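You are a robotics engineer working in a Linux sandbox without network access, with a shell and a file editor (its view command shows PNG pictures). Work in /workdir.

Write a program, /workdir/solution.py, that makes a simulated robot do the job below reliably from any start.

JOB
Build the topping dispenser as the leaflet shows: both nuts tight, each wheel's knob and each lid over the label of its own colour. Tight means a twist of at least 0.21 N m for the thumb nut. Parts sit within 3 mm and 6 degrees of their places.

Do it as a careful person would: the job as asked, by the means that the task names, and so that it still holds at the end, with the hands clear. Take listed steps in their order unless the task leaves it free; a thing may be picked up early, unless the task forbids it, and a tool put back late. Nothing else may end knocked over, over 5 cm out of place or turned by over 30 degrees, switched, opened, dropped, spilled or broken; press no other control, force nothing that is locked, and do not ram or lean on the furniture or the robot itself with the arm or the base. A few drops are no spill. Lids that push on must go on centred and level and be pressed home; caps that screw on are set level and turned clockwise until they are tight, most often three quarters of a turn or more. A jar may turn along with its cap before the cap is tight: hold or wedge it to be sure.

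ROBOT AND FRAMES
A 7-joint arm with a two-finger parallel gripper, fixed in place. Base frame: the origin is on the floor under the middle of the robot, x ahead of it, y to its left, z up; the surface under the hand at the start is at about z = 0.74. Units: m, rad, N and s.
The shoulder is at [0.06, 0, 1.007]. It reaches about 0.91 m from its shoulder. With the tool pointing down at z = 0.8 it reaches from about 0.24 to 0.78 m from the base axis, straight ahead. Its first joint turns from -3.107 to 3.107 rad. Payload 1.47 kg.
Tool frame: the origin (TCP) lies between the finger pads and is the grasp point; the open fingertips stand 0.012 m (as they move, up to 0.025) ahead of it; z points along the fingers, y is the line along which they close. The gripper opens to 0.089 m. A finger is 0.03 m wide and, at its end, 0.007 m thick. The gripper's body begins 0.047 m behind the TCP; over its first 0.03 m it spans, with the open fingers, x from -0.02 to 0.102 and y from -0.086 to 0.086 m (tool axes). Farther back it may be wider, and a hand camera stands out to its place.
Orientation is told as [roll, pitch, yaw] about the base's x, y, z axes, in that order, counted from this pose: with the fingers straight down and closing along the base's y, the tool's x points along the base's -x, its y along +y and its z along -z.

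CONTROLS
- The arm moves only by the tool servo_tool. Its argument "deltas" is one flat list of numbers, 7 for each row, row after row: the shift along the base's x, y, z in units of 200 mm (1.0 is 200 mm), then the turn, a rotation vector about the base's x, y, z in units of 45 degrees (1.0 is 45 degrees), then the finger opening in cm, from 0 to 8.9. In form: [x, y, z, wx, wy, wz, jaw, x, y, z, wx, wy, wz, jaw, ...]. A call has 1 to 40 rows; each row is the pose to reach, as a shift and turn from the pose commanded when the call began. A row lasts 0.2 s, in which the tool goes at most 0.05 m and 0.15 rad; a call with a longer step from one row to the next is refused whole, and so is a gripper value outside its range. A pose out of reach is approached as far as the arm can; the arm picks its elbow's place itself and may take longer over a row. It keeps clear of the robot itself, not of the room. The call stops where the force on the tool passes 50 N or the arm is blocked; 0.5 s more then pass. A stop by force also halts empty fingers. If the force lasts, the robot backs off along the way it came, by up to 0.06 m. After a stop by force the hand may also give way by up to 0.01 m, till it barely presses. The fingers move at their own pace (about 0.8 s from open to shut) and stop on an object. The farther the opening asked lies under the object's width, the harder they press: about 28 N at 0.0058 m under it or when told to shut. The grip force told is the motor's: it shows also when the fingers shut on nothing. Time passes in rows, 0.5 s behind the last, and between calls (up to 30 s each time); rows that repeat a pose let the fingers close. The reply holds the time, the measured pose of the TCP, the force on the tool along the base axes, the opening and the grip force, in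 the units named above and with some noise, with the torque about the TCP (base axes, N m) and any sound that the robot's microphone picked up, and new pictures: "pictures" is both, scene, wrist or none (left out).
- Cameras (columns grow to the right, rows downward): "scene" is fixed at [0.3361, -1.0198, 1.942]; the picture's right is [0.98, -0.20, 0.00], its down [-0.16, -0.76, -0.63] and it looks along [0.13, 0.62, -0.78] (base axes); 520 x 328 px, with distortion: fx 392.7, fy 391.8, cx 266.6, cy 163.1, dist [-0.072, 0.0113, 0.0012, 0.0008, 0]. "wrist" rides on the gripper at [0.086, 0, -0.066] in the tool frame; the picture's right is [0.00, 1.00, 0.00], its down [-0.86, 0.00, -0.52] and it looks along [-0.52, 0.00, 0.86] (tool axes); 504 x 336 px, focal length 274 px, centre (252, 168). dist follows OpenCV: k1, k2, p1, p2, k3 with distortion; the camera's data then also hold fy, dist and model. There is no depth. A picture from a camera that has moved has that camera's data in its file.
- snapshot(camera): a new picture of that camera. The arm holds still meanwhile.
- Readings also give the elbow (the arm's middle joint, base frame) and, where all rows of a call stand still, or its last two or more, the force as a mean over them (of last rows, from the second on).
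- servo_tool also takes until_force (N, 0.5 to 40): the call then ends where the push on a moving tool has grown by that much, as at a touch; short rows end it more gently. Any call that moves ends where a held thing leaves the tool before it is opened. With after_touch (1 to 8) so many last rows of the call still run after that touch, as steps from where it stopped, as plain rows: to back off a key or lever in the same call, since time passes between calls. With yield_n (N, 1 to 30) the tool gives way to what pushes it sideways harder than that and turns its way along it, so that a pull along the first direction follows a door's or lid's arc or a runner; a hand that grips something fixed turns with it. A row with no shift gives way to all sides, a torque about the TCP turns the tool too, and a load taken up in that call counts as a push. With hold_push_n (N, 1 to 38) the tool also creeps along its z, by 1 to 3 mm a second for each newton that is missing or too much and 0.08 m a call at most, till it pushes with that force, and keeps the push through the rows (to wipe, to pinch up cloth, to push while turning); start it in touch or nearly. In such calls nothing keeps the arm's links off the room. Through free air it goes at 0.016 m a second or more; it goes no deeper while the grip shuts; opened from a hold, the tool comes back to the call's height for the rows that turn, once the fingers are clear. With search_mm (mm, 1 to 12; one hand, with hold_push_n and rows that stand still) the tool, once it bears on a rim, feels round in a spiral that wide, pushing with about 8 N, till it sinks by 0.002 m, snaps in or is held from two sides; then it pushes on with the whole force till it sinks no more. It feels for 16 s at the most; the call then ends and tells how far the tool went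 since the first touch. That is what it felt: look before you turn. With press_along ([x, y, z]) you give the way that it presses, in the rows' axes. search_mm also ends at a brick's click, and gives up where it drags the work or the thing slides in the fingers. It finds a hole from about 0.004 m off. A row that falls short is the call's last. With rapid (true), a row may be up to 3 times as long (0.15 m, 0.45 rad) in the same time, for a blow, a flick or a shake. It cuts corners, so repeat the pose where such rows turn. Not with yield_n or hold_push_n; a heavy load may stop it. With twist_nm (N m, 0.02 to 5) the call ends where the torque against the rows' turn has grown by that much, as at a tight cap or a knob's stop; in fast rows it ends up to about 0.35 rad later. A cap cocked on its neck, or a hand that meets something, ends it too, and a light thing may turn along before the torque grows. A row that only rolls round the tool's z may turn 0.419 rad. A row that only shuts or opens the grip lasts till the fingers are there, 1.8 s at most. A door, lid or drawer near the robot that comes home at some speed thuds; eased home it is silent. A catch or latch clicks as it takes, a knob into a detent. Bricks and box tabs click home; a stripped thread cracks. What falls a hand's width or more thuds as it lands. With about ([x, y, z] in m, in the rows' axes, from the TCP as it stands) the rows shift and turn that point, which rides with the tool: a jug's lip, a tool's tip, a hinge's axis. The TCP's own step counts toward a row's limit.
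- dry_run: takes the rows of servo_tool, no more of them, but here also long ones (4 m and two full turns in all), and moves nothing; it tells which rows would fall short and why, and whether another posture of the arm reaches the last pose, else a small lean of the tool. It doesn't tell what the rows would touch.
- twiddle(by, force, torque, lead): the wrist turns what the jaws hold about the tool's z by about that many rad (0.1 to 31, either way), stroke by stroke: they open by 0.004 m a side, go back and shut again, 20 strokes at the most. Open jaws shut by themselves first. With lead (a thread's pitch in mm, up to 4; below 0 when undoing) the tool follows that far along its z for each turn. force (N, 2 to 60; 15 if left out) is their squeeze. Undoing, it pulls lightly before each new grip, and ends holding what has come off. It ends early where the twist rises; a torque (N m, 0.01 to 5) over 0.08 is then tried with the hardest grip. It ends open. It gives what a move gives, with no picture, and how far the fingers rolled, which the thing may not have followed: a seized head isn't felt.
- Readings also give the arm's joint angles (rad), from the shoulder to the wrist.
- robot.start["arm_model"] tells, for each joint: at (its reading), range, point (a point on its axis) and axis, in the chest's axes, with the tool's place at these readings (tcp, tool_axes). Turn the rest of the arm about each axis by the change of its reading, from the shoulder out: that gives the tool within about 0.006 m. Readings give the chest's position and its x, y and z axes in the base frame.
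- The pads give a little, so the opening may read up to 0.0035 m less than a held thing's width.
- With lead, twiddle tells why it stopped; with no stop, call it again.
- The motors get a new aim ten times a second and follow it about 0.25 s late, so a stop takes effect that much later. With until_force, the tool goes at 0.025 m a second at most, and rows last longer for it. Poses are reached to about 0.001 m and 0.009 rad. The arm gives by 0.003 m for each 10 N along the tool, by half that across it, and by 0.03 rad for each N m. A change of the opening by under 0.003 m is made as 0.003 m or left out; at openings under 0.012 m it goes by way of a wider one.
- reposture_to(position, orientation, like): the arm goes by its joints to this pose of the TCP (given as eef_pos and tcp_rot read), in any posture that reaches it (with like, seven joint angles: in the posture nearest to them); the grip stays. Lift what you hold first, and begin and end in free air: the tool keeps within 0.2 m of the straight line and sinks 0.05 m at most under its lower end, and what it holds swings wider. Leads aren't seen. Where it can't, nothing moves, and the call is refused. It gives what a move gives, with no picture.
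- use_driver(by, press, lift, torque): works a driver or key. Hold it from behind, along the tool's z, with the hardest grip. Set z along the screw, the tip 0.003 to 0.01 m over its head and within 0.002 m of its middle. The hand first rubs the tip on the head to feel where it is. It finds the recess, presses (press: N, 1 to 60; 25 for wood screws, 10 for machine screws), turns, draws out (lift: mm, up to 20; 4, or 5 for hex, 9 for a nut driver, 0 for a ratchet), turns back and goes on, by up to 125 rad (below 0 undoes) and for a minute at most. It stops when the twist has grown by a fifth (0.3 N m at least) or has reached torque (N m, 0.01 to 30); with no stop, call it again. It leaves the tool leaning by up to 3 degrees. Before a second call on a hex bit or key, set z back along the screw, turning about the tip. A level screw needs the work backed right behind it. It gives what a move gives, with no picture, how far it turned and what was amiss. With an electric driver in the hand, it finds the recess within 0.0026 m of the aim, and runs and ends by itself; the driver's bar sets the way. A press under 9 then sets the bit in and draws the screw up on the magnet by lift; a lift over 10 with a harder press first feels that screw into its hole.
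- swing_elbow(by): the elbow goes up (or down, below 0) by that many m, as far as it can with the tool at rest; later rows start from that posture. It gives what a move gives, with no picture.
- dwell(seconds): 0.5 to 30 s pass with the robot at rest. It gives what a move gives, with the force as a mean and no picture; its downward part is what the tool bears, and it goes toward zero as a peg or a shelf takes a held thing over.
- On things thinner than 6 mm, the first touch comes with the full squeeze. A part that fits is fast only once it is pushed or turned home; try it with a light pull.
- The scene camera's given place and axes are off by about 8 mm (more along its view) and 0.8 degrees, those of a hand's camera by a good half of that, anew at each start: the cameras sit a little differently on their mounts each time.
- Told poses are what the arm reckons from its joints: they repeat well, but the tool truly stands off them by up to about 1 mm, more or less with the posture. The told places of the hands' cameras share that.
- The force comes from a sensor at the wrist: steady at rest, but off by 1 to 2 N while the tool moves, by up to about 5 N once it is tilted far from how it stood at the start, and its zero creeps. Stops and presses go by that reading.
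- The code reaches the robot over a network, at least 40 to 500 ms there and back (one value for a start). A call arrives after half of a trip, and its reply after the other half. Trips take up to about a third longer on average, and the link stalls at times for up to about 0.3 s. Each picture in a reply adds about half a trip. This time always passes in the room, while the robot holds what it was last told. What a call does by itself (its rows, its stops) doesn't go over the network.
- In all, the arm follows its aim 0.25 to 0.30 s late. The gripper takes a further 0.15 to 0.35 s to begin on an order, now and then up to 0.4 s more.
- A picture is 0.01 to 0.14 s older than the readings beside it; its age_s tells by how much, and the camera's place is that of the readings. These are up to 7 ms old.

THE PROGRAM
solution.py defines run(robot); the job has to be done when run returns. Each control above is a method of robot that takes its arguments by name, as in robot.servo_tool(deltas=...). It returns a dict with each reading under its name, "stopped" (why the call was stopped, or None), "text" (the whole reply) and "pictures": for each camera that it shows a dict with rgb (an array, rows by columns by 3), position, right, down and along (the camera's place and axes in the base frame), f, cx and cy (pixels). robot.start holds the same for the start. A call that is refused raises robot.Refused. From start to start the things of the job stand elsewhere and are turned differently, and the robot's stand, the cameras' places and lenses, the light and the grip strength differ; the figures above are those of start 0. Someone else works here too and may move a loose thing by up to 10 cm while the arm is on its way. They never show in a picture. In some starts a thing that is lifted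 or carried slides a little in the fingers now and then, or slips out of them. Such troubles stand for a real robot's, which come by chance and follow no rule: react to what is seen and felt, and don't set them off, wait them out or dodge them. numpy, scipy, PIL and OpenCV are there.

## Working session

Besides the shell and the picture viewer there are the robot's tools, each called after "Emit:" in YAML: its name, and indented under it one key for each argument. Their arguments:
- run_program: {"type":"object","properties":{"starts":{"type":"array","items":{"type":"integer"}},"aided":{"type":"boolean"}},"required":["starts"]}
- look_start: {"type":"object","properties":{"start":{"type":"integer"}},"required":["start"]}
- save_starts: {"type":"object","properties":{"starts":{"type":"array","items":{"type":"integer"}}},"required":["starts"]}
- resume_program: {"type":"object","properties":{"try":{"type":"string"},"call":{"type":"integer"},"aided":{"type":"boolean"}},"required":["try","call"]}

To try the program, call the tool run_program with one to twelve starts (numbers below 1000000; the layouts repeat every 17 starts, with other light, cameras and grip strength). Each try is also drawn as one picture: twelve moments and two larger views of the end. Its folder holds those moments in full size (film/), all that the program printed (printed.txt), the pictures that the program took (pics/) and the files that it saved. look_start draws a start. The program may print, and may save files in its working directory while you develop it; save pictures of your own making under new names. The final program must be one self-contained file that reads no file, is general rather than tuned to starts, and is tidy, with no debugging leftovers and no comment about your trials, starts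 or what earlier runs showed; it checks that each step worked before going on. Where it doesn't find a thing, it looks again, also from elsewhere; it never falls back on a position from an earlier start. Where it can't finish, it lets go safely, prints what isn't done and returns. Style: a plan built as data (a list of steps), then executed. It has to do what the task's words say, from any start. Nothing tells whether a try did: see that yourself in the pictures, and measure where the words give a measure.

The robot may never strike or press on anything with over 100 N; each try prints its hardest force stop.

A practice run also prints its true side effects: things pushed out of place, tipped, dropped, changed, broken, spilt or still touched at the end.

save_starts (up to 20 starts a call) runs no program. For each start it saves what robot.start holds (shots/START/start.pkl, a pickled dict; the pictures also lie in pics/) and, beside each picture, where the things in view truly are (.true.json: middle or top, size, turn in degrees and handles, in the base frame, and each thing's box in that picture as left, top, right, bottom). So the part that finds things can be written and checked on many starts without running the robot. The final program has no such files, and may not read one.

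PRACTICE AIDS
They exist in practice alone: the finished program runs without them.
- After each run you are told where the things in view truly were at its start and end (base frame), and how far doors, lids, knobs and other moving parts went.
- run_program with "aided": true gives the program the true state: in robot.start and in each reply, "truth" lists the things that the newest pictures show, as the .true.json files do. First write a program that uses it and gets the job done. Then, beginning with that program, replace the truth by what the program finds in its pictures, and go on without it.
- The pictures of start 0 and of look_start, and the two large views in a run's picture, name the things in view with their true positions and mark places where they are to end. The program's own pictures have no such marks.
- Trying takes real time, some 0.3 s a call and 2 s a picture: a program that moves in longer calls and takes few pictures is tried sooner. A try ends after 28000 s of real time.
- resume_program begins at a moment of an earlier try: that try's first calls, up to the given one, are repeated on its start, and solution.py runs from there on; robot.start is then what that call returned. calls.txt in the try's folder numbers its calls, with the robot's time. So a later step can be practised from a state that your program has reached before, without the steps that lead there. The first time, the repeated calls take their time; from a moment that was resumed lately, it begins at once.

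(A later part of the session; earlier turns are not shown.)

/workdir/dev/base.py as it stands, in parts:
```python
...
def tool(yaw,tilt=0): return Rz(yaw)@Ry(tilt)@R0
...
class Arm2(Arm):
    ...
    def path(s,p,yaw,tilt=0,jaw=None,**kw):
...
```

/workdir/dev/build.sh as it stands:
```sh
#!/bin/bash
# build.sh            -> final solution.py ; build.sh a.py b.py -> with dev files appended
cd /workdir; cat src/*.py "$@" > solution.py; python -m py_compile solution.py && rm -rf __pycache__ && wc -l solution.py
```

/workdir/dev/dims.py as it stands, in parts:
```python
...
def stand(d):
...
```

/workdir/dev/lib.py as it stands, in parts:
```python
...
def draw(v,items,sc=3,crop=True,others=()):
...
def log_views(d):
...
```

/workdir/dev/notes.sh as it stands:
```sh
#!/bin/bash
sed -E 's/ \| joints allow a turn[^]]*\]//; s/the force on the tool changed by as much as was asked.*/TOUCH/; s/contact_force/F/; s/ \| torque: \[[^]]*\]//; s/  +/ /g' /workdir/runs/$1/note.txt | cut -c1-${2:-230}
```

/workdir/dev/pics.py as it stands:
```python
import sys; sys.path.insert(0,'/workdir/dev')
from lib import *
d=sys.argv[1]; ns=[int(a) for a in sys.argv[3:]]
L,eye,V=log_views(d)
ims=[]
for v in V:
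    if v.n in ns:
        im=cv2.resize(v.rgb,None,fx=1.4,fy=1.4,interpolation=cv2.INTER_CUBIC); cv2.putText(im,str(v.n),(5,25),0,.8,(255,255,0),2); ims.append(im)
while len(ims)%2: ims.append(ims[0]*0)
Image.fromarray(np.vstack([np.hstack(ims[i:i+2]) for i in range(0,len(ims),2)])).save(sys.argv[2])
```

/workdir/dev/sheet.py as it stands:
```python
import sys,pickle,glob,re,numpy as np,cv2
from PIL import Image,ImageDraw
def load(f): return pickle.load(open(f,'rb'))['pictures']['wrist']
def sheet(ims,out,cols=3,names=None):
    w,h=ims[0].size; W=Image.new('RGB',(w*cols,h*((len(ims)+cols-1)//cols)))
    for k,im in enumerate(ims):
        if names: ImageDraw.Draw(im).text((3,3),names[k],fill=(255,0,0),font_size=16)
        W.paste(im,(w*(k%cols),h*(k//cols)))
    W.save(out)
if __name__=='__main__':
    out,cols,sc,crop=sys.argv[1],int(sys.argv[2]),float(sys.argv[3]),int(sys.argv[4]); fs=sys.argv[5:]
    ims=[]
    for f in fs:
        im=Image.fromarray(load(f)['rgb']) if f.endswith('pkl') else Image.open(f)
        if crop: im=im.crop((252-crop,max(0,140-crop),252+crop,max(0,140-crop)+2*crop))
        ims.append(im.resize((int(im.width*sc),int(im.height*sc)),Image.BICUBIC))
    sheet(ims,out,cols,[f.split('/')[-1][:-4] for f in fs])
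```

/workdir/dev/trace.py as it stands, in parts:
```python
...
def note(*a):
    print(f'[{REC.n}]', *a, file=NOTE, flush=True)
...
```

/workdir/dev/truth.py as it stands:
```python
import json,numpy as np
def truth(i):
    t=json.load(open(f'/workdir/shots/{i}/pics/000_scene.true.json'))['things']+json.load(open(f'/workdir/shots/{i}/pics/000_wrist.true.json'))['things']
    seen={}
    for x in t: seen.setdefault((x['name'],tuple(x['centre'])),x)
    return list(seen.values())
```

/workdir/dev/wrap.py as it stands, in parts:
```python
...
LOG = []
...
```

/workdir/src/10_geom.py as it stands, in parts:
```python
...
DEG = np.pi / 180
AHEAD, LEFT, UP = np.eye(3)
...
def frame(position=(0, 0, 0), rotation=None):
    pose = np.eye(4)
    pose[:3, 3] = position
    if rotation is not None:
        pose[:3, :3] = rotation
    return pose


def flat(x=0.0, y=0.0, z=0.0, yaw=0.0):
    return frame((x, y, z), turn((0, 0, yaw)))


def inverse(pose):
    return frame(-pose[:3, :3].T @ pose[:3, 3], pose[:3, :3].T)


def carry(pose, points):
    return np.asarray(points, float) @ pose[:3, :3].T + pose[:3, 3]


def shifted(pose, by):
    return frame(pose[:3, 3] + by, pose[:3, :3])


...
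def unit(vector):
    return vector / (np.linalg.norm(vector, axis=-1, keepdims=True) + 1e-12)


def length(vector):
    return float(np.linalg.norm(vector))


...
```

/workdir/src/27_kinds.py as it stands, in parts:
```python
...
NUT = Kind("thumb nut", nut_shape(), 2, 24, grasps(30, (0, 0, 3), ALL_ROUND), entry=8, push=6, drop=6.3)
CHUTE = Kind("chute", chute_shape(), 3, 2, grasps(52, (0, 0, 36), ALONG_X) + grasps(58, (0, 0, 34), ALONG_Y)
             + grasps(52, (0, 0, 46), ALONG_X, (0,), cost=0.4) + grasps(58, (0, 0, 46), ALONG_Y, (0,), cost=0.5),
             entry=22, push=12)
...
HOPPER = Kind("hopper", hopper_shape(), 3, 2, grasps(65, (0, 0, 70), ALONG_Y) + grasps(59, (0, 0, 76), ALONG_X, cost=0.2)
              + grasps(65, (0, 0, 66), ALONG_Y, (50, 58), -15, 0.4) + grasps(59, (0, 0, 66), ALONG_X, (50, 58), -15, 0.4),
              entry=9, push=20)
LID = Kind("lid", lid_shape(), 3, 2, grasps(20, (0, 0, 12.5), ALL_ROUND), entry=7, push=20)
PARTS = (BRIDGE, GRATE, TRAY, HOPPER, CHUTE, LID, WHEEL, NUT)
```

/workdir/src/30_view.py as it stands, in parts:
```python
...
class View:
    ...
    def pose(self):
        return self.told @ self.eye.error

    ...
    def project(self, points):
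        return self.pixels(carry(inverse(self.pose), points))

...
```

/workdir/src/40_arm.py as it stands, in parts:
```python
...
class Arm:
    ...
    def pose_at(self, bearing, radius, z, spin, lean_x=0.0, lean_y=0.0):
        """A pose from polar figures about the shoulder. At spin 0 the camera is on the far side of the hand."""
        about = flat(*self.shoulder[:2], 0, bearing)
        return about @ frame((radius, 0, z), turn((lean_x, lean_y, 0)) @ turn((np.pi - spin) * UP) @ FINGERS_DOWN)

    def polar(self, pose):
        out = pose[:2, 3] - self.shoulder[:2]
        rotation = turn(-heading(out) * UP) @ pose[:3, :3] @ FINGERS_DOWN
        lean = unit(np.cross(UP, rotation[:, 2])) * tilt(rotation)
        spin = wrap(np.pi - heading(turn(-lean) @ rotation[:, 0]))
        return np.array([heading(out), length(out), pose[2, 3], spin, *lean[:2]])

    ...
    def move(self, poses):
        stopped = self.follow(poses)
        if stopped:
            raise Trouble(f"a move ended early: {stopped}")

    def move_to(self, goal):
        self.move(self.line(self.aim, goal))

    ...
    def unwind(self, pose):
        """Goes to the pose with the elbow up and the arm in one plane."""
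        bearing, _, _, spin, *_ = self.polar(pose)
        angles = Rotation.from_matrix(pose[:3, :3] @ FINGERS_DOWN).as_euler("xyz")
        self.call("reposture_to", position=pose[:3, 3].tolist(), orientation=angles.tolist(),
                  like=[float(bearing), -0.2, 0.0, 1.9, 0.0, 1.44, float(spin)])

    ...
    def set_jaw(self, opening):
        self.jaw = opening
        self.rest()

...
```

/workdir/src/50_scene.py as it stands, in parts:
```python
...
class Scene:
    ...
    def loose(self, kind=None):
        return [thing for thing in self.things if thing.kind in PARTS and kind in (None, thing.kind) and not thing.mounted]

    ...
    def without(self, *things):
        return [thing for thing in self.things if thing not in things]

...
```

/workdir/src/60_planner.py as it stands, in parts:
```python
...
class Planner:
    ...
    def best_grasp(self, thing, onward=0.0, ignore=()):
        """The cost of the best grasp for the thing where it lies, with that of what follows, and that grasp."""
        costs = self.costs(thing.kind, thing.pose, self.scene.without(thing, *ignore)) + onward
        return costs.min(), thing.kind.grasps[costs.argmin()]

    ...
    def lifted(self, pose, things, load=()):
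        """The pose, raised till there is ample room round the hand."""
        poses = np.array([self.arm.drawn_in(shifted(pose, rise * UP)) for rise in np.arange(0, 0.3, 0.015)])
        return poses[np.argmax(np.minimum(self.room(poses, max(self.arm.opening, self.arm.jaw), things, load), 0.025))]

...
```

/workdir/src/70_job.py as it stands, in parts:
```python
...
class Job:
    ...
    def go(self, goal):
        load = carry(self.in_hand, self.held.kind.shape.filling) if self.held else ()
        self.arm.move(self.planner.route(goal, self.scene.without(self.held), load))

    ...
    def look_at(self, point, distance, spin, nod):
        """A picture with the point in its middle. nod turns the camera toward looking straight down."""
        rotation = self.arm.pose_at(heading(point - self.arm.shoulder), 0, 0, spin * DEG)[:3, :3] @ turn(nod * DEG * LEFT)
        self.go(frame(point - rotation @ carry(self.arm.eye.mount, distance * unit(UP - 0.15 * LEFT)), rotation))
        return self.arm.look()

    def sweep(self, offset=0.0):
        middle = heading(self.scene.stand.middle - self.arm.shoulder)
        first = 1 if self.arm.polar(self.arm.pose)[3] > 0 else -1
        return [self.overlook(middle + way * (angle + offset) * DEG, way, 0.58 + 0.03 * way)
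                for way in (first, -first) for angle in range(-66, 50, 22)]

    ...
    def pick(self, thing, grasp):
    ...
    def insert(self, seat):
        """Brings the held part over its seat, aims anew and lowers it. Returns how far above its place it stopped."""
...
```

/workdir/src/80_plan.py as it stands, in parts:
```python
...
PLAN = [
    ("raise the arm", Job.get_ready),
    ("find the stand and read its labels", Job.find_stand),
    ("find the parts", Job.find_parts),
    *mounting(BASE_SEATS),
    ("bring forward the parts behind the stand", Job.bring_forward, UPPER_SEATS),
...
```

```bash
cd /workdir && dev/notes.sh 010_start2 250 | grep -v "disp\|picked" | sed -E 's/ polar.*//; s/ \| opening: [0-9.]+//; s/\| mean force: \[[^]]*\]//' | awk '/MOUNT thumb nut -148/{p=1} /MOUNT chute -80/{p=0} /MOUNT hopper 0/{p=1} p'
```

```text
[99] MOUNT thumb nut -148 t 192.6
[99] pick thumb nut (725.6,-48.0,739.7) yaw 0.0 tilt 0.0 cost 0.0 w 0.03
[101] fit thumb nut [ 0.9 0.5 -0. ] [-0. -0. 0.] 0.71 | in stand (55.4,125.9,-0.0) yaw 77.6 tilt 0.0
[102] feel short -0.0 [-0.2 -0.4 0. ] [-0.1 -0. 0.3] F: [0.1, 0.3, -0.1]
[106] grip thumb nut [-0. -0.1 0.3] [ 0. -0. -0.] 0.52
[108] feel short 4.4 [ 0.6 0.5 -4.4] [ 0.1 0.1 -0.2] F: [-0.4, 0.1, 0.4] | stopped in row 5: TOUCH
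[108] INSERTED thumb nut 0.4
[111] !! twiddle 278.2 [0.5676, 0.1256, 0.8789] F: [-0.1, -0.3, 0.0]  | fingers rolled: 18.326 | strokes: 7
[113] !! twiddle 343.9 [0.5676, 0.1257, 0.873] F: [-0.3, -0.1, 0.0]  | fingers rolled: 15.882 | strokes: 6
[115] !! twiddle 379.6 [0.5684, 0.1258, 0.8747] F: [-0.3, -0.1, -0.2]  | fingers rolled: 3.578 | strokes: 4 | stopped: the twist at the wrist rose to the torque asked for
[119] MOUNT thumb nut 148 t 384.3
[119] pick thumb nut (767.6,81.8,739.7) yaw 0.0 tilt 0.0 cost 0.0 w 0.03
[121] fit thumb nut [ 0.4 0.1 -0. ] [-0. -0. 0.] 0.77 | in stand (-62.2,194.2,0.0) yaw 77.6 tilt 0.0
[122] feel short -0.0 [0.4 0.1 0. ] [0. 0. 0.] F: [-0.1, 0.0, -0.4]
[123] TROUBLE the fingers did not get the thumb nut
[123] RECOVER None (768.0,81.6,767.0) yaw -45.0 tilt 0.0 0.0201
[142] review gone [('thumb nut', '(767.9,81.9,739.7) yaw 0.0 tilt 0.0')] new [('thumb nut', '(797.4,28.0,739.7) yaw 0.0 tilt 0.0')] missing []
[142] MOUNT thumb nut 148 t 427.3
[142] PARK thumb nut
[142] pick thumb nut (797.4,28.0,739.7) yaw 0.0 tilt 0.0 cost 0.26 w 0.03
[144] fit thumb nut [ 0.3 0.3 -0. ] [ 0. -0. -0.] 0.75 | in stand (-3.4,211.7,0.0) yaw 77.6 tilt 0.0
[145] feel short -0.4 [-0.6 -0.3 0.3] [ 0. -0.2 -0.1] F: [-0.3, 0.4, -0.5]
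[149] grip thumb nut [-0.9 -0.2 1.1] [0. 2.2 0. ] 0.55
[150] feel short 0.9 [ 0.3 -0. -0.8] [0.1 0.4 0.2] F: [-0.4, 0.3, 0.7]
[152] pick thumb nut (731.9,39.7,739.1) yaw 19.8 tilt 0.4 cost 0.0 w 0.03
[154] fit thumb nut [-0. 0.3 -0. ] [-0. 0. -0.] 0.72 | in stand (-28.9,149.8,-0.6) yaw 97.4 tilt 0.4
[155] feel short 0.3 [ 0. 0. -0.3] [-0. 0.2 0. ] F: [0.1, 0.2, -0.3]
[159] grip thumb nut [-0.4 -0.1 0.3] [-0. 0.9 0. ] 0.68
[161] feel short 4.6 [ 0.5 0.1 -4.7] [ 0.1 0. -0.2] F: [-0.1, 0.1, 0.3] | stopped in row 5: TOUCH
[161] INSERTED thumb nut 0.6
[164] !! twiddle 539.3 [0.6322, -0.1634, 0.8779] F: [0.0, -0.4, -0.7]  | fingers rolled: 18.85 | strokes: 7
[166] !! twiddle 603.4 [0.6316, -0.1636, 0.8729] F: [0.3, 0.2, -0.5]  | fingers rolled: 15.708 | strokes: 6
[168] !! twiddle 639.7 [0.6328, -0.164, 0.8746] F: [0.1, 0.0, -0.7]  | fingers rolled: 3.56 | strokes: 4 | stopped: the twist at the wrist rose to the torque asked for
[272] MOUNT hopper 0 t 838.7
[272] pick hopper (378.3,291.6,739.9) yaw 4.7 tilt 0.2 cost 0.0 w 0.065
[274] fit hopper [ 0.4 -0.1 0. ] [-0. -0. 0.] 0.62 | in stand (-350.5,-141.0,0.2) yaw 82.3 tilt 0.2
[275] feel short 0.6 [-0.2 -0. -0.6] [-0. 0.3 -0.2] F: [-0.4, 0.2, -0.2]
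[279] grip hopper [-0.7 -0.1 1.1] [0.1 0.9 0.1] 0.58
[281] feel short 4.3 [ 0.1 0.1 -4.3] [-0. -0.2 -0.1] F: [-0.6, 0.3, -0.2] | stopped in row 5: TOUCH
[282] push (20,) {} [-0.9 -1.1 1.2] [ 0.2 -0.1 -0. ] F: [-8.6, 2.1, 19.3] 
[282] INSERTED hopper -0.9
[287] MOUNT hopper 80 t 869.6
[287] PARK hopper
[287] pick hopper (732.7,316.1,739.8) yaw 174.6 tilt 0.2 cost 0.26 w 0.065
[289] fit hopper [-0.8 -0.7 -0. ] [ 0. -0. -0.2] 0.5 | in stand (-298.9,211.0,0.1) yaw -108.1 tilt 0.2
[290] feel short -0.3 [ 0.3 -0.1 0.3] [0.1 0.1 0. ] F: [-0.4, 0.1, -0.7]
[294] grip hopper [-0.9 0.5 0.2] [ 0.3 -0.2 0. ] 0.72
[295] feel short 1.2 [ 1.2 -0.4 -1.1] [-0.3 0.2 0.3] F: [-0.3, -0.4, -0.1] | stopped in row 15: TOUCH
[297] pick hopper (592.6,260.0,739.6) yaw -160.4 tilt 0.2 cost 0.0 w 0.065
[299] fit hopper [1.6 0. 0. ] [-0. 0. 0.1] 0.54 | in stand (-273.5,59.6,-0.2) yaw -82.6 tilt 0.2
[300] feel short 0.1 [-0.5 -0. -0.1] [ 0.2 -0.2 0.1] F: [-0.4, 0.2, -0.6]
[304] grip hopper [-0.5 0. 1.7] [0. 0.4 0.1] 0.65
[306] feel short 2.1 [ 0.1 -0.4 -2.1] [ 0. 0.2 -0.4] F: [0.2, 0.0, -0.2] | stopped in row 5: TOUCH
[307] push (20,) {} [-0.1 -0.4 0.2] [0.1 0.1 0.1] F: [-8.5, 2.2, 19.2] 
[307] INSERTED hopper -2.1
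[312] MOUNT lid -80 t 920.0
[312] pick lid (420.3,150.5,740.5) yaw 0.4 tilt 1.9 cost 0.0 w 0.02
[314] fit lid [ 0.8 -0.2 -0. ] [-0. -0. -0.6] 0.6 | in stand (-203.4,-129.9,0.8) yaw 77.4 tilt 1.9
[315] feel short -0.2 [ 0.1 -0.3 0.2] [ 0. 0.1 -0.1] F: [-0.3, -0.3, -0.2]
[319] grip lid [1.3 0. 0.8] [ 0.1 -2. -0.3] 0.66
[321] feel short 3.8 [ 0.9 -0.6 -3.8] [-0. 0.2 0.2] F: [-0.4, 0.1, 0.0] | stopped in row 5: TOUCH
[322] push (20,) {} [ 0.4 -0.4 0.5] [0.5 0.4 0.1] F: [-5.0, -1.0, 19.2] 
[322] INSERTED lid -0.7
[327] MOUNT lid 0 t 949.5
[327] PARK lid
[327] pick lid (706.6,420.1,739.9) yaw 169.5 tilt 0.3 cost 0.26 w 0.02
[329] fit lid [ 1.2 -0.7 -0. ] [-0. -0. -0.5] 0.68 | in stand (-406.7,206.1,0.2) yaw -113.4 tilt 0.3
[330] feel short -0.6 [0.2 0.6 0.6] [ 0.3 0. -0.4] F: [-0.6, 0.2, -0.2]
[334] grip lid [ 0.5 -0. 1. ] [ 0.2 -1.4 -0.3] 0.68
[335] feel short 0.9 [ 1.1 -0.2 -0.7] [-0.2 -0.1 0.1] F: [-0.3, 0.0, 0.9]
[337] pick lid (572.3,259.9,739.2) yaw 159.8 tilt 0.2 cost 0.0 w 0.02
[339] fit lid [ 3. -0.6 0. ] [ 0. -0. -0.3] 0.68 | in stand (-280.2,39.1,-0.5) yaw -122.9 tilt 0.2
[340] feel short 1.2 [ 0.6 -0.1 -1.2] [-0. 0.1 -0.1] F: [-0.9, 0.2, -0.2]
[344] grip lid [ 0.6 -0.1 -0.9] [ 0.2 0.2 -0.4] 0.68
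[346] feel short 5.0 [ 0.2 -0.2 -5. ] [ 0.1 -0.2 0.3] F: [-0.3, 0.4, -0.3] | stopped in row 5: TOUCH
[347] push (20,) {} [1.7 0.1 0.8] [ 0.1 1. -0.1] F: [-4.5, 0.9, 18.9] 
[347] INSERTED lid 0.1
[352] MOUNT lid 80 t 1002.3
[352] pick lid (462.1,387.9,738.4) yaw 100.8 tilt 0.7 cost 0.0 w 0.02
[354] fit lid [-0.3 -0.3 0. ] [-0. 0. -0.1] 0.64 | in stand (-426.4,-38.6,-1.4) yaw 178.2 tilt 0.7
[355] feel short 0.5 [-0.1 0.1 -0.5] [ 0.1 0. -0.1] F: [-0.4, 0.5, 0.7]
[359] grip lid [ 1.2 -0.1 0.4] [-0.3 -1.2 0.2] 0.7
[361] feel short 3.0 [ 0.8 0.1 -3. ] [ 0. -0.2 -0.1] F: [-0.3, 0.0, -0.2] | stopped in row 5: TOUCH
[362] push (20,) {} [0.5 0.1 0.1] [-0.1 0.7 -0. ] F: [-5.9, 1.2, 20.6] 
[362] INSERTED lid -1.1
```

View /workdir/runs/010_start2/film.png

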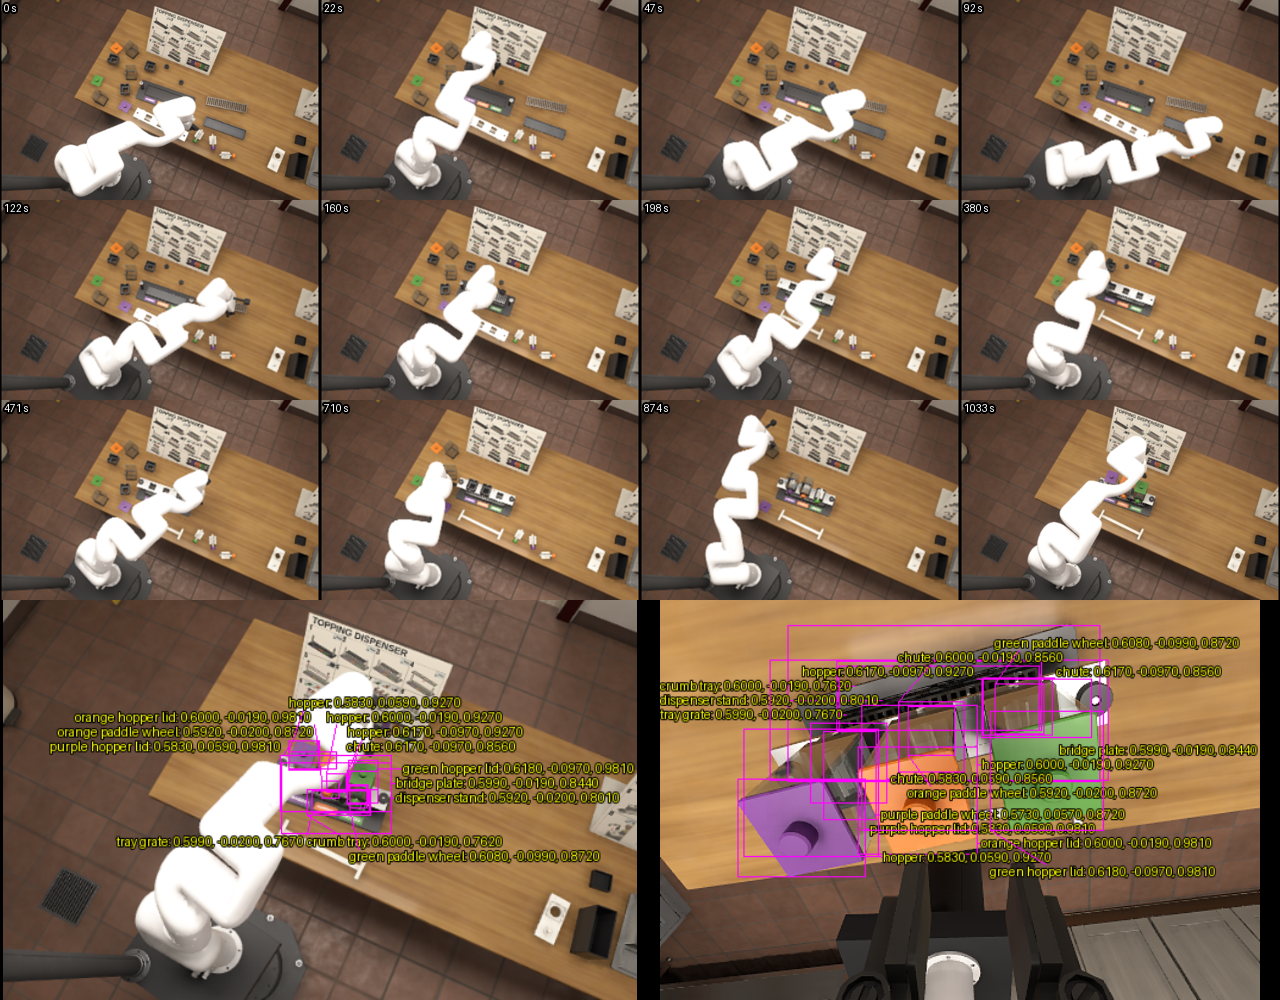

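```bash
cd /workdir && dev/notes.sh 010_start15 250 | grep "grip\|TROUBLE\|RECOVER\|review\|INSERTED\|push\|!! s" | sed -E 's/ polar.*//; s/ \| opening: [0-9.]+//; s/\| mean force: \[[^]]*\]//' | tail -n 42; python - <<'E'
import sys; sys.path.insert(0,'/workdir/dev')
from lib import *
L,eye,V=log_views('010_start15'); print([v.n for v in V if v.n>245][:14])
E
```

```text
[50] grip crumb tray [ 0.1 -0.2 0.1] [-0. -0.3 -0. ] 0.79
[52] INSERTED crumb tray 0.5
[66] grip grate [-0.2 -0.3 0.8] [0. 0.4 0.1] 0.62
[68] INSERTED grate 0.3
[81] grip bridge plate [ 0.3 -0.3 0.1] [-0.1 0.2 -0.1] 0.78
[83] INSERTED bridge plate -0.6
[95] grip thumb nut [-0.4 -0.2 0.6] [-0. 0.8 0. ] 0.68
[97] INSERTED thumb nut 0.8
[115] grip thumb nut [-0.2 -0.2 0.9] [-0. 0.2 0. ] 0.68
[117] INSERTED thumb nut 0.7
[135] grip chute [ 0.5 -0.3 -0.3] [-0. -0.4 0. ] 0.85
[137] INSERTED chute -0.1
[149] grip chute [ 0.5 -0.2 -0. ] [ 0.2 -0.5 0.1] 0.85
[152] !! servo_tool 648.8 [0.4846, 0.022, 0.8816] F: [0.2, -1.3, 0.1]  | the tool went since the first touch: [0.0006, 0.0001, -0.0003] | stopped in row 5: it sank and bears again, or is held from tw
[152] push (12,) {'search_mm': 3.0} [ 0.1 0.4 14.5] [ 1.1 -0.4 0.2] F: [0.2, -1.3, 0.1]  | the tool went since the first touch: [0.0006, 0.0001, -0.0003] | stopped in row 5: it sank and bears again, 
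[152] INSERTED chute -0.5
[164] grip chute [ 0.1 -0.2 -0.1] [ 0.1 -0.4 0.1] 0.71
[167] !! servo_tool 695.1 [0.4699, -0.0565, 0.8846] F: [-7.0, 1.4, 12.0]  | the tool went since the first touch: [0.0, -0.0001, -0.0003]
[167] push (12,) {'search_mm': 3.0} [ 0. 0.4 14.7] [-0.2 0.2 -0.7] F: [-7.0, 1.4, 12.0]  | the tool went since the first touch: [0.0, -0.0001, -0.0003]
[167] INSERTED chute -0.4
[179] grip paddle wheel [ 0.3 -0.4 -0.7] [-0.3 0.7 -0.4] 0.51
[181] INSERTED paddle wheel 0.7
[193] grip paddle wheel [-0.2 -0.4 0. ] [-0.4 0.7 0.2] 0.57
[195] INSERTED paddle wheel 0.9
[206] TROUBLE a move ended early: stopped in row 3: the held thing left the tool; the commanded pose is now the measured one
[206] RECOVER paddle wheel (296.6,-327.9,845.1) yaw 173.5 tilt 0.3 0.0165
[225] review gone [] new [('paddle wheel', '(262.5,-324.9,740.8) yaw 84.5 tilt 0.0')] missing []
[234] grip paddle wheel [ 0.5 -0.3 -0.7] [-0.2 0.5 0.5] 0.54
[236] INSERTED paddle wheel 1.0
[248] grip hopper [ 0.4 -0.3 -1.1] [-0.3 -0.6 -0.1] 0.71
[251] push (20,) {} [1. 0.4 0.7] [-0.2 -0.1 -0.1] F: [-6.9, 0.0, 20.1] 
[251] INSERTED hopper 0.3
[262] !! servo_tool 901.5 [0.6385, 0.0164, 1.1023] F: [1.0, 0.4, -0.1] | heard: thud | stopped in row 9: the held thing left the tool; the commanded pose is now the measured one
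[262] TROUBLE a move ended early: stopped in row 9: the held thing left the tool; the commanded pose is now the measured one
[262] RECOVER hopper (638.5,16.4,1102.3) yaw -8.9 tilt 0.2 0.0552
[281] review gone [] new [] missing ['hopper']
[306] review gone [] new [] missing ['hopper']
[331] review gone [] new [] missing ['hopper']
[331] TROUBLE not found: hopper
[248, 254, 256, 258, 266, 268, 270, 272, 275, 277, 279, 281, 283, 285]
```

```bash
cd /workdir && python dev/pics.py 010_start15 v/n15.png 268 272 277 281; dev/notes.sh 010_start15 400 | grep -A8 "MOUNT chute 0"; dev/notes.sh 010_start3 250 | grep "grip\|TROUBLE\|INSERTED\|!! s" | sed -E 's/ polar.*//; s/ \| opening: [0-9.]+//; s/\| mean force: \[[^]]*\]//' | paste - - | cut -c1-150
```

```text
[142] MOUNT chute 0 t 609.3
[142] pick chute (439.4,508.5,740.8) yaw 47.8 tilt 0.0 cost 0.0 w 0.058 polar [ 0.93 0.634 0.796 0.096 -0. -0. ]
[144] fit chute [0.5 0.7 0. ] [-0. 0. -0.1] 0.83 | in stand (-471.2,-123.6,0.0) yaw 148.1 tilt 0.0
[145] feel short -0.5 [-0.1 0.4 0.5] [ 0.3 -0.1 0.1] F: [1.2, -0.1, 0.6] | opening: 0.0675
[147] picked 0.0581 [0.71, 0.679, 0.307, 1.405, -0.213, 1.091, 0.222]
[149] grip chute [ 0.5 -0.2 -0. ] [ 0.2 -0.5 0.1] 0.85
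[149] disp [ 0.5 -0.1 -0. ] [-0. -0. 0.]
[151] feel short 18.0 [ -0.2 0.2 -18. ] [0.2 0.1 0. ] F: [0.7, -0.3, 0.4] | opening: 0.0581 | stopped in row 6: TOUCH
[152] !! servo_tool 648.8 [0.4846, 0.022, 0.8816] F: [0.2, -1.3, 0.1] | mean force: [0.92, -0.79, 7.32] | opening: 0.0581 | the tool went since the first touch: [0.0006, 0.0001, -0.0003] | stopped in row 5: it sank and bears again, or is held from two sides; the commanded pose is now the measured one
[50] grip crumb tray [ 0.1 0. -0.3] [ 0. -0.2 -0.1] 0.85	[52] INSERTED crumb tray 1.0
[66] grip grate [ 0.3 -0. 0.3] [-0. -0.1 0.3] 0.79	[68] INSERTED grate 0.1
[81] grip bridge plate [ 0.2 0.1 -0.5] [0.1 0.2 0.1] 0.78	[83] INSERTED bridge plate 0.1
[95] grip thumb nut [-0.6 0. -0. ] [ 0. 0.6 -0. ] 0.69	[97] INSERTED thumb nut 0.7
[115] grip thumb nut [-0.6 0. 0. ] [-0. 0.9 0. ] 0.7	[117] INSERTED thumb nut 0.9
[135] grip chute [-0.5 0. 0.3] [0. 0.1 0.1] 0.76	[137] INSERTED chute -0.6
[149] grip chute [-0.4 0.1 0.5] [ 0.2 -0.2 0.1] 0.78	[151] INSERTED chute -0.4
[163] grip chute [-1.2 0.1 0.1] [ 0.2 -0.1 0.1] 0.8	[165] INSERTED chute -0.5
[178] grip paddle wheel [ 0.9 -0.1 0.7] [-0.1 -3.9 0.1] 0.66	[180] INSERTED paddle wheel -0.3
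[194] grip paddle wheel [0.1 0. 0. ] [0. 1. 0.8] 0.53	[196] INSERTED paddle wheel 0.0
[209] grip paddle wheel [ 1.9 0.2 -0.7] [ 0.2 -2.2 -0.1] 0.57	[220] grip paddle wheel [ 0.2 0.1 -0.2] [ 0.1 0.4 -0. ] 0.52
[222] INSERTED paddle wheel 1.4	[234] grip hopper [-1.5 0.1 1.8] [0.1 0.4 0.2] 0.69
[237] INSERTED hopper -2.0	[249] grip hopper [-1.5 0. 1.8] [0.1 0.4 0.3] 0.7
[252] !! servo_tool 805.1 [0.58, 0.0115, 0.9673] F: [-6.4, 2.5, 8.1]  | the tool went since the first touch: [0.0012, 0.0002, 0.0001]	[252] INSERTED h
[264] grip hopper [-0.4 -0.2 -0.1] [-0.4 -0.3 0.1] 0.75	[274] grip hopper [0.2 0.1 0.1] [-0. 0.2 -0.2] 0.73
[277] INSERTED hopper -0.2	[289] grip lid [-0.3 -0. 1.4] [ 0. -0.9 -0.3] 0.61
[292] INSERTED lid -1.6	[304] grip lid [-0.2 -0.2 1.6] [ 0.2 -0.7 0. ] 0.8
[307] INSERTED lid -1.5	[319] grip lid [-3.2 -0.2 3.1] [-0. -0.3 0.1] 0.84
[329] grip lid [ 0.4 -0. -0.2] [ 0.4 -1. -0.8] 0.74	[332] INSERTED lid -0.7
```

View /workdir/v/n15.png

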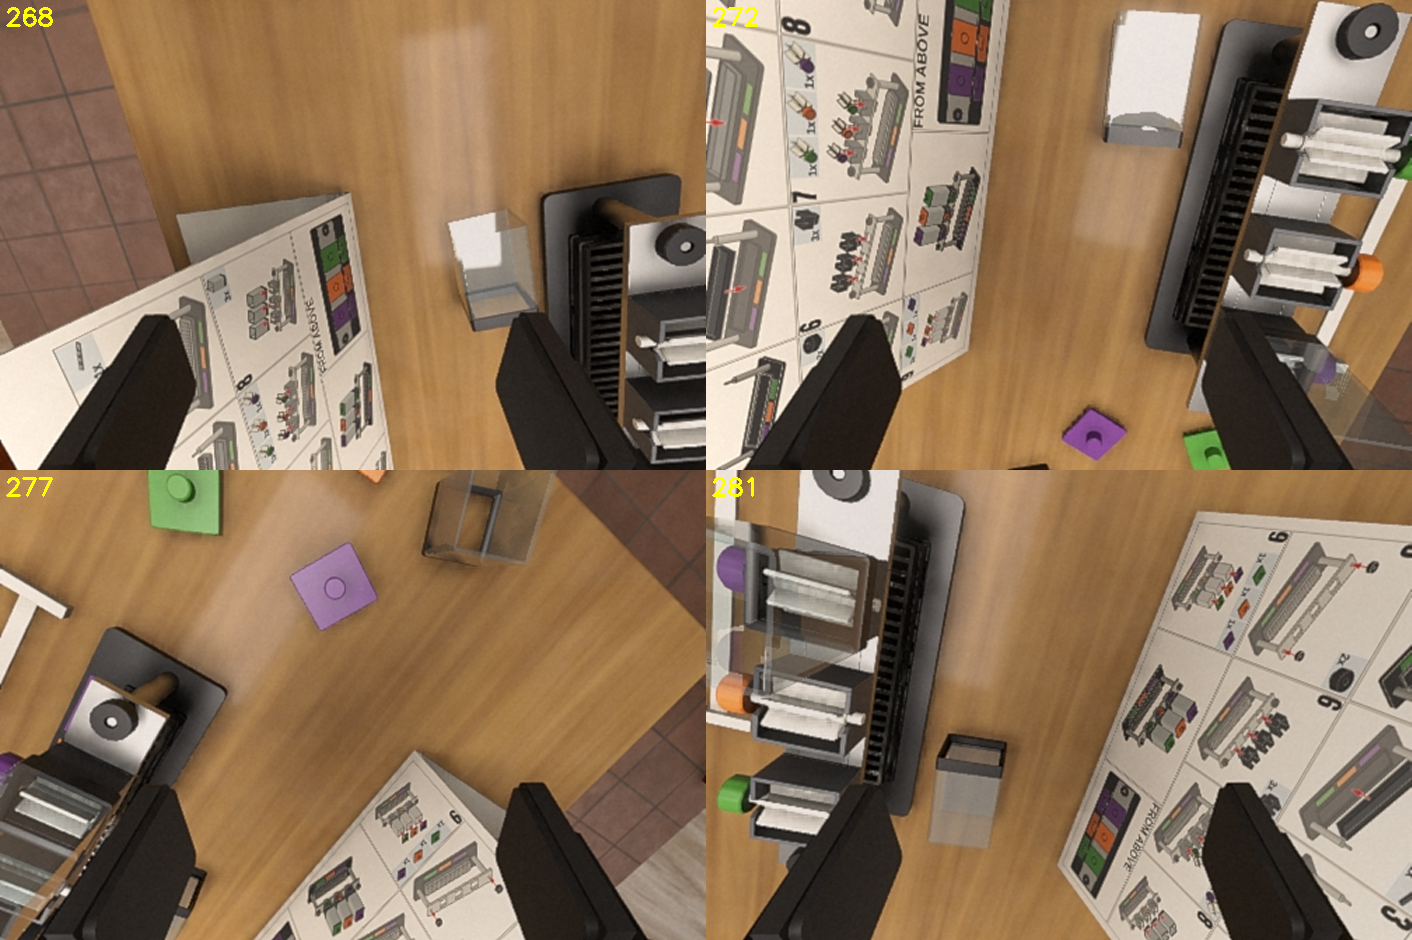

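```bash
cd /workdir && cat > dev/topple.py <<'E'


def _topple(job):
    rng = np.random.default_rng(int(job.scene.stand.pose[0, 3] * 1e5))
    arm, sc = job.arm, job.scene
    order = sc.loose(LID) + sc.loose(NUT) + sc.loose(CHUTE) + sc.loose(HOPPER)[:2]
    for i, t in enumerate(order):
        try:
            flip = t.kind in (LID, NUT) and i % 2 == 0
            leans = np.array([np.arccos(-g.tool[2, 2]) for g in t.kind.grasps])
            cost, g = job.planner.best_grasp(t, -3 * leans if flip or t.kind is CHUTE and i % 2 else 0)
            if not np.isfinite(cost): continue
            job.pick(t, g)
            up = shifted(arm.aim, (sc.table + 0.24 - arm.aim[2, 3]) * UP); arm.move_to(up)
            if -g.tool[2, 2] < 0.8:
                s = -np.sign(arm.reply['joint angles'][6] + 1e-6)
                arm.move([up @ flat(yaw=s * a) for a in np.linspace(0.12, 2.9, 24)])
                arm.move_to(job.planner.lifted(shifted(arm.aim, -0.15 * UP), sc.without(t)))
            else:
                b, r = arm.polar(up)[:2]
                p = arm.pose_at(b, min(r, .62), sc.table + 0.2, 0, 0, -rng.uniform(60, 85) * DEG)
                job.go(job.planner.lifted(p, sc.without(t)))
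            job.held = None; arm.set_jaw(g.width + .02)
            arm.move_to(shifted(arm.aim, (sc.table + 0.3 - arm.aim[2, 3]) * UP))
            b, r = arm.polar(arm.aim)[:2]
            arm.unwind(arm.pose_at(b, .5, sc.table + .32, 0))
        except Trouble as e:
            job.held = None; arm.set_jaw(.089); arm.move_to(shifted(arm.aim, .1 * UP))
    note('SWEEP'); job.sweep()
    seen = {}
    for l in LOG[-40:]:
        for x in l.get('reply', {}).get('truth') or []: seen[x['name'], tuple(np.round(x['centre'], 2))] = x
    for x in seen.values():
        if x.get('tilt', 0) > 8 and any(x['name'].endswith(k.name) for k in PARTS):
            note('CLOSE', x)
            p = np.array(x['centre'])
            for spin, nod in ((150, 10), (60, 0), (-20, 20), (-110, 0)):
                try: job.look_at(p, 0.2, spin, nod)
                except Trouble: pass
PLAN[3:] = [('topple', _topple)]
E
python - <<'E'
p='/workdir/src/70_job.py'; s=open(p).read()
s=s.replace("""        self.go(frame(point - rotation @ carry(self.arm.eye.mount, distance * unit(UP - 0.15 * LEFT)), rotation))
""","""        pose = frame(point - rotation @ carry(self.arm.eye.mount, distance * unit(UP - 0.15 * LEFT)), rotation)
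        self.go(self.planner.lifted(pose, self.scene.things))
""")
open(p,'w').write(s)
E
dev/build.sh dev/wrap.py dev/trace.py dev/topple.py
```

```text
1562 solution.py
```

Emit:
run_program:
  starts: [6,26]
  aided: true

```text
start 6: the program ran to its end; ended at 541 s after 232 calls; force stops 0; side effects: none; picture: runs/011_start6/film.png
truly, at the start (base frame, m): dispenser stand middle [0.462, 0.014, 0.801], turned -93.0 degrees; crumb tray middle [0.427, -0.294, 0.748], turned 84.0 degrees; tray grate middle [0.541, -0.365, 0.749], turned 103.0 degrees; bridge plate middle [0.313, 0.01, 0.756], turned -105.0 degrees; chute middle [0.414, 0.472, 0.77], turned -13.0 degrees; hopper middle [0.674, 0.414, 0.789], turned -91.0 degrees; purple hopper lid middle [0.593, 0.031, 0.752], turned -11.0 degrees; chute middle [0.425, 0.327, 0.77], turned 92.0 degrees; orange paddle wheel middle [0.331, -0.435, 0.757], turned -172.0 degrees; hopper middle [0.56, 0.333, 0.789], turned -94.0 degrees; orange hopper lid middle [0.501, 0.463, 0.752], turned -79.0 degrees; chute middle [0.384, 0.248, 0.77], turned -80.0 degrees; green paddle wheel middle [0.34, -0.216, 0.757], turned -103.0 degrees; hopper middle [0.532, 0.235, 0.789], turned -102.0 degrees; green hopper lid middle [0.687, 0.3, 0.752], turned -89.0 degrees; thumb nut middle [0.704, 0.192, 0.748], turned -88.0 degrees
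truly, at the end (base frame, m): dispenser stand middle [0.462, 0.014, 0.801], turned -93.0 degrees; crumb tray middle [0.427, -0.294, 0.748], turned 84.0 degrees; tray grate middle [0.541, -0.365, 0.749], turned 103.0 degrees; bridge plate middle [0.313, 0.01, 0.756], turned -105.0 degrees; chute middle [0.588, 0.466, 0.767], turned -155.0 degrees; hopper middle [0.743, 0.336, 0.769], turned 141.0 degrees; purple hopper lid middle [0.574, 0.023, 0.752], turned -154.0 degrees; chute middle [0.427, 0.334, 0.77], turned 85.0 degrees; orange paddle wheel middle [0.331, -0.435, 0.757], turned -172.0 degrees; hopper middle [0.547, 0.324, 0.789], turned -93.0 degrees; orange hopper lid middle [0.529, 0.526, 0.752], turned -104.0 degrees; chute middle [0.411, 0.25, 0.769], turned 71.0 degrees; green paddle wheel middle [0.34, -0.216, 0.757], turned -103.0 degrees; hopper middle [0.585, 0.078, 0.78], turned 30.0 degrees; green hopper lid middle [0.698, 0.212, 0.755], turned -55.0 degrees; thumb nut middle [0.543, 0.07, 0.749], turned 125.0 degrees
calls 232 wall 340 in calls 325 in pictures 0 0

start 26: the program ran to its end; ended at 577 s after 263 calls; force stops 0; side effects: topper hopper1 on the floor; topper chute2 on the floor; picture: runs/011_start26/film.png
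truly, at the start (base frame, m): dispenser stand middle [0.571, 0.134, 0.801], turned -79.0 degrees; crumb tray middle [0.572, -0.19, 0.748], turned -90.0 degrees; tray grate middle [0.729, -0.185, 0.749], turned 135.0 degrees; bridge plate middle [0.386, 0.224, 0.756], turned -78.0 degrees; chute middle [0.365, 0.46, 0.77], turned 24.0 degrees; purple paddle wheel middle [0.429, -0.22, 0.757], turned -80.0 degrees; hopper middle [0.661, 0.609, 0.789], turned 97.0 degrees; purple hopper lid middle [0.701, 0.436, 0.752], turned -113.0 degrees; chute middle [0.469, 0.365, 0.77], turned -154.0 degrees; orange paddle wheel middle [0.475, -0.345, 0.757], turned 152.0 degrees; hopper middle [0.469, 0.47, 0.789], turned 10.0 degrees; orange hopper lid middle [0.495, 0.561, 0.752], turned -95.0 degrees; chute middle [0.39, 0.562, 0.77], turned -35.0 degrees; green paddle wheel middle [0.441, -0.056, 0.757], turned 2.0 degrees; hopper middle [0.564, 0.407, 0.789], turned -16.0 degrees; green hopper lid middle [0.706, 0.338, 0.752], turned -162.0 degrees
truly, at the end (base frame, m): 
calls 263 wall 373 in calls 346 in pictures 0 0
```

```bash
cd /workdir && cat > dev/t_close.py <<'E'
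import sys; sys.path.insert(0,'/workdir/dev')
from lib import *
ims=[];names=[]
for d in sys.argv[1:]:
    L,eye,V=log_views(d); eye.error=[l for l in L if l['name']=='fit'][-1]['error']
    for line in open(f'runs/{d}/note.txt'):
        if 'TROUBLE' in line: print(d,line[:120].strip())
        if 'CLOSE' in line:
            n=int(line[1:line.index(']')]); x=eval(line[line.index('{'):]); print(d,n,x['name'],x['centre'],x['tilt'])
            for v in [v for v in V if v.n>n][:4:3]:
                u=v.project(np.array(x['centre'])); h=(0.028 if 'nut' in x['name'] else 0.07 if x['name']=='hopper' else .05)*v.f/length(v.pose[:3,3]-x['centre'])
                ims.append(Image.fromarray(v.rgb).resize((2016,1344),Image.BICUBIC).crop(tuple(4*np.r_[u-h,u+h])).resize((230,230),Image.BICUBIC)); names.append(f"{v.n} {x['tilt']}")
sheet(ims,'v/close.png',6,names)
E
python dev/t_close.py 011_start6 011_start26
```

```text
011_start6 [121] TROUBLE the chute is not where it was
011_start6 170 chute [0.588, 0.466, 0.767] 64
011_start6 178 hopper [0.743, 0.336, 0.769] 90
011_start6 187 chute [0.411, 0.25, 0.769] 90
011_start6 196 green hopper lid [0.698, 0.212, 0.755] 145
011_start6 205 hopper [0.565, 0.251, 0.922] 63
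011_start6 214 hopper [0.585, 0.078, 0.78] 79
011_start6 223 thumb nut [0.543, 0.07, 0.749] 10
011_start26 [149] TROUBLE servo_tool was refused: deltas must be a list of 7 to 280 entries
011_start26 [154] TROUBLE the chute is not where it was
011_start26 [166] TROUBLE a move ended early: stopped in row 2: the arm was blocked (arm near the robot's body); the commanded pose
011_start26 218 purple hopper lid [0.697, 0.531, 0.753] 180
011_start26 227 chute [0.445, 0.215, 0.78] 143
011_start26 236 hopper [0.783, 1.316, 0.029] 90
011_start26 [238] TROUBLE servo_tool was refused: row 1 steps farther than a row can; nothing moved
011_start26 [239] TROUBLE a move ended early: the arm fell short
011_start26 [240] TROUBLE a move ended early: the arm fell short
011_start26 [241] TROUBLE a move ended early: the arm fell short
011_start26 241 chute [-0.7, 0.048, 0.026] 90
011_start26 [242] TROUBLE a move ended early: the arm fell short
011_start26 [243] TROUBLE a move ended early: the arm fell short
011_start26 [244] TROUBLE a move ended early: the arm fell short
011_start26 [245] TROUBLE a move ended early: the arm fell short
011_start26 245 green hopper lid [0.703, 0.305, 0.753] 180
011_start26 [246] TROUBLE a move ended early: the arm fell short
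011_start26 [247] TROUBLE a move ended early: the arm fell short
011_start26 251 hopper [0.65, 0.603, 0.974] 115
011_start26 [252] TROUBLE a move ended early: the arm fell short
011_start26 [253] TROUBLE a move ended early: the arm fell short
011_start26 [254] TROUBLE a move ended early: the arm fell short
011_start26 [255] TROUBLE a move ended early: the arm fell short
011_start26 255 hopper [0.65, 0.603, 0.84] 115
011_start26 [256] TROUBLE a move ended early: the arm fell short
011_start26 [257] TROUBLE a move ended early: the arm fell short
011_start26 [258] TROUBLE a move ended early: the arm fell short
011_start26 [259] TROUBLE a move ended early: the arm fell short
011_start26 259 hopper [0.65, 0.619, 0.772] 90
011_start26 [260] TROUBLE a move ended early: the arm fell short
011_start26 [261] TROUBLE a move ended early: the arm fell short
011_start26 [262] TROUBLE a move ended early: the arm fell short
011_start26 [263] TROUBLE a move ended early: the arm fell short
```

View /workdir/v/close.png

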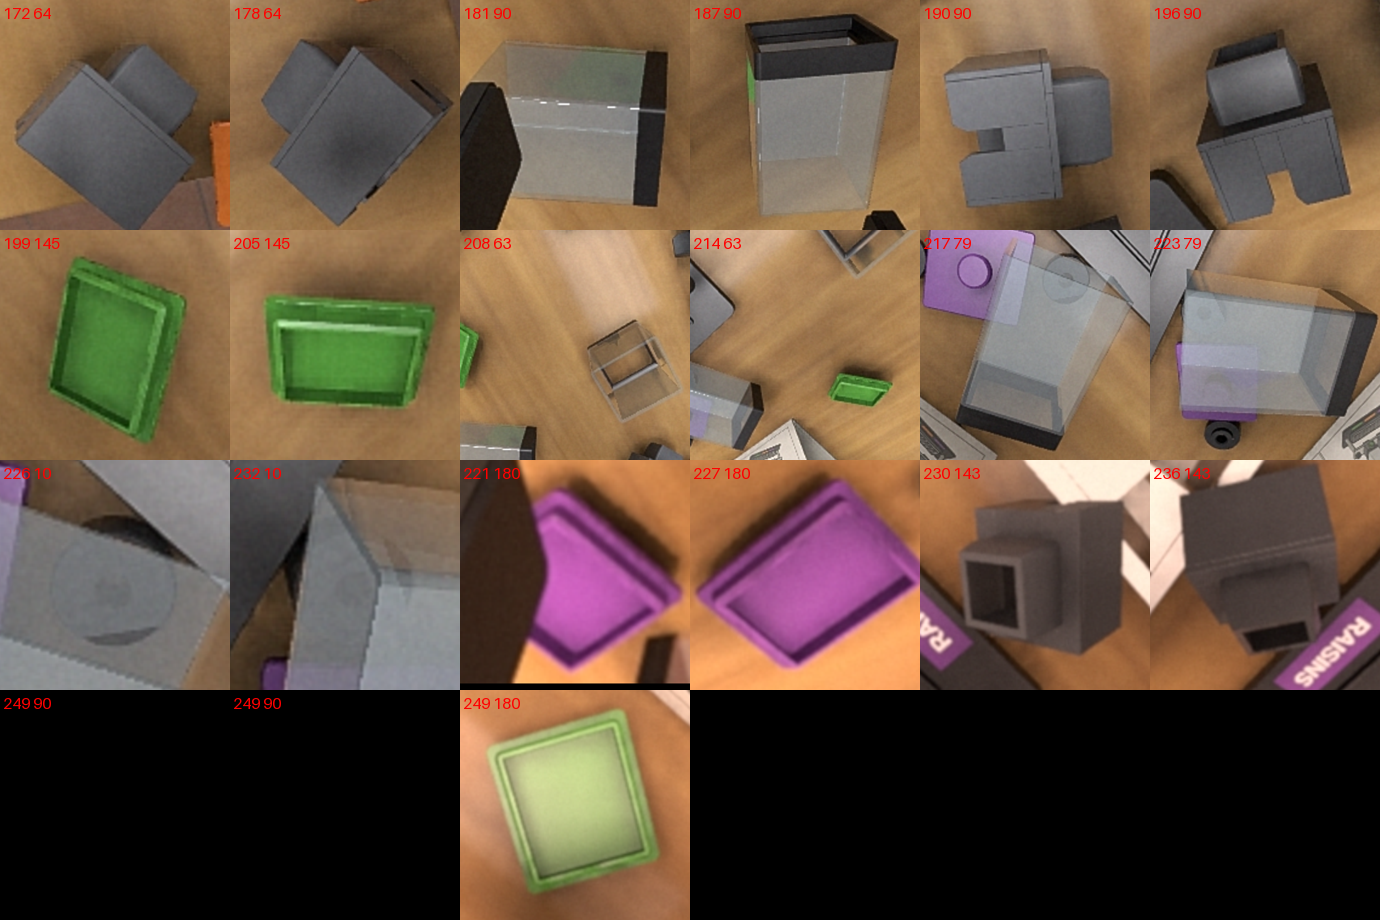

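```bash
cd /workdir && python - <<'E'
import sys; sys.path.insert(0,'/workdir/dev')
from lib import *
L=[l for l in pickle.load(open('runs/011_start26/log.pkl','rb')) if 'reply' in l]
print(np.array(L[0]['reply']['arm_model']['range']))
for l in L:
    if l['n'] in (147,148,166,239,252):
        r=l['reply']; print(l['n'],l['name'],r['eef_pos'],r['tcp_rot'],r['joint angles'],r['stopped'],[k for k in r['text'].split('\n')[10:]])
ims=[];names=[]
for d in ('010_start2','010_start3'):
    L,eye,V=log_views(d); V={v.n:v for v in V}; seen={}
    for l in L:
        if l['name']=='fit' and l['tag']=='grip' and l['items'][0][0] in ('hopper','lid'):
            eye.error=l['error']; k=[k for k in PARTS if k.name==l['items'][0][0]][0]; v=V[l['n']]
            if k.name in seen: continue
            seen[k.name]=1
            g=min(k.grasps,key=lambda g:np.abs(v.tool@inverse(g.tool)-l['items'][0][1]).sum())
            im=draw(v,[(k.shape,v.tool@inverse(g.tool))],3,False); ims.append(im.crop((456,270,1056,1008)) if k is HOPPER else im.crop((456,400,1056,1008))); names.append(f"{d} {l['n']}")
sheet(ims,'v/ih.png',2,names)
E
```

```text
[[-3.054  3.054]
 [-2.025  2.059]
 [-3.054  3.054]
 [-0.052  3.159]
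 [-3.054  3.054]
 [-1.658  3.107]
 [-3.054  3.054]]
147 servo_tool [0.3531, 0.5745, 0.9797] [0.002, 0.871, 2.526] [1.377, 1.028, 0.044, 0.632, -0.836, 1.848, 1.939] None ['chest position: [0.0, 0.0001, 1.007]', 'chest axes: [[1.0, 0.0, 0.0], [0.0, 1.0, 0.0], [0.0, 0.0, 1.0]]']
148 servo_tool [0.3574, 0.5805, 0.9794] [0.094, 0.867, 2.649] [1.401, 1.154, -0.047, 0.419, -0.782, 1.892, 1.777] None ["joints allow a turn about the tool's z of: [1.222, -4.887]", 'chest position: [0.0, 0.0001, 1.007]', 'chest axes: [[1.0, 0.0, 0.0], [0.0, 1.0, 0.0], [0.0, 0.0, 1.0]]']
166 servo_tool [0.4273, 0.3452, 0.978] [0.376, -0.97, 0.011] [-0.466, -0.487, 1.307, 2.714, 0.068, -0.361, -2.382] stopped in row 2: the arm was blocked (arm near the robot's body); the commanded pose is now the measured one ['chest position: [0.0, 0.0001, 1.007]', 'chest axes: [[1.0, 0.0, 0.0], [0.0, 1.0, 0.0], [0.0, 0.0, 1.0]]', 'stops so far: 1', "stopped in row 2: the arm was blocked (arm near the robot's body); the commanded pose is now the measured one"]
239 servo_tool [0.4064, 0.4212, 0.8997] [0.11, 0.011, 2.899] [3.061, -1.091, -1.613, 1.635, -1.082, 1.613, 1.772] None ["joints allow a turn about the tool's z of: [1.222, -4.887]", 'chest position: [0.0, 0.0001, 1.007]', 'chest axes: [[1.0, 0.0, 0.0], [0.0, 1.0, 0.0], [0.0, 0.0, 1.0]]', 'stops so far: 1']
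252 servo_tool [0.6989, 0.2895, 0.8922] [0.057, 0.016, -1.043] [3.068, -1.342, -1.581, 0.873, -1.389, 1.648, -1.286] None ["joints allow a turn about the tool's z of: [4.189, -1.745]", 'chest position: [0.0, 0.0001, 1.007]', 'chest axes: [[1.0, 0.0, 0.0], [0.0, 1.0, 0.0], [0.0, 0.0, 1.0]]', 'stops so far: 1']
```

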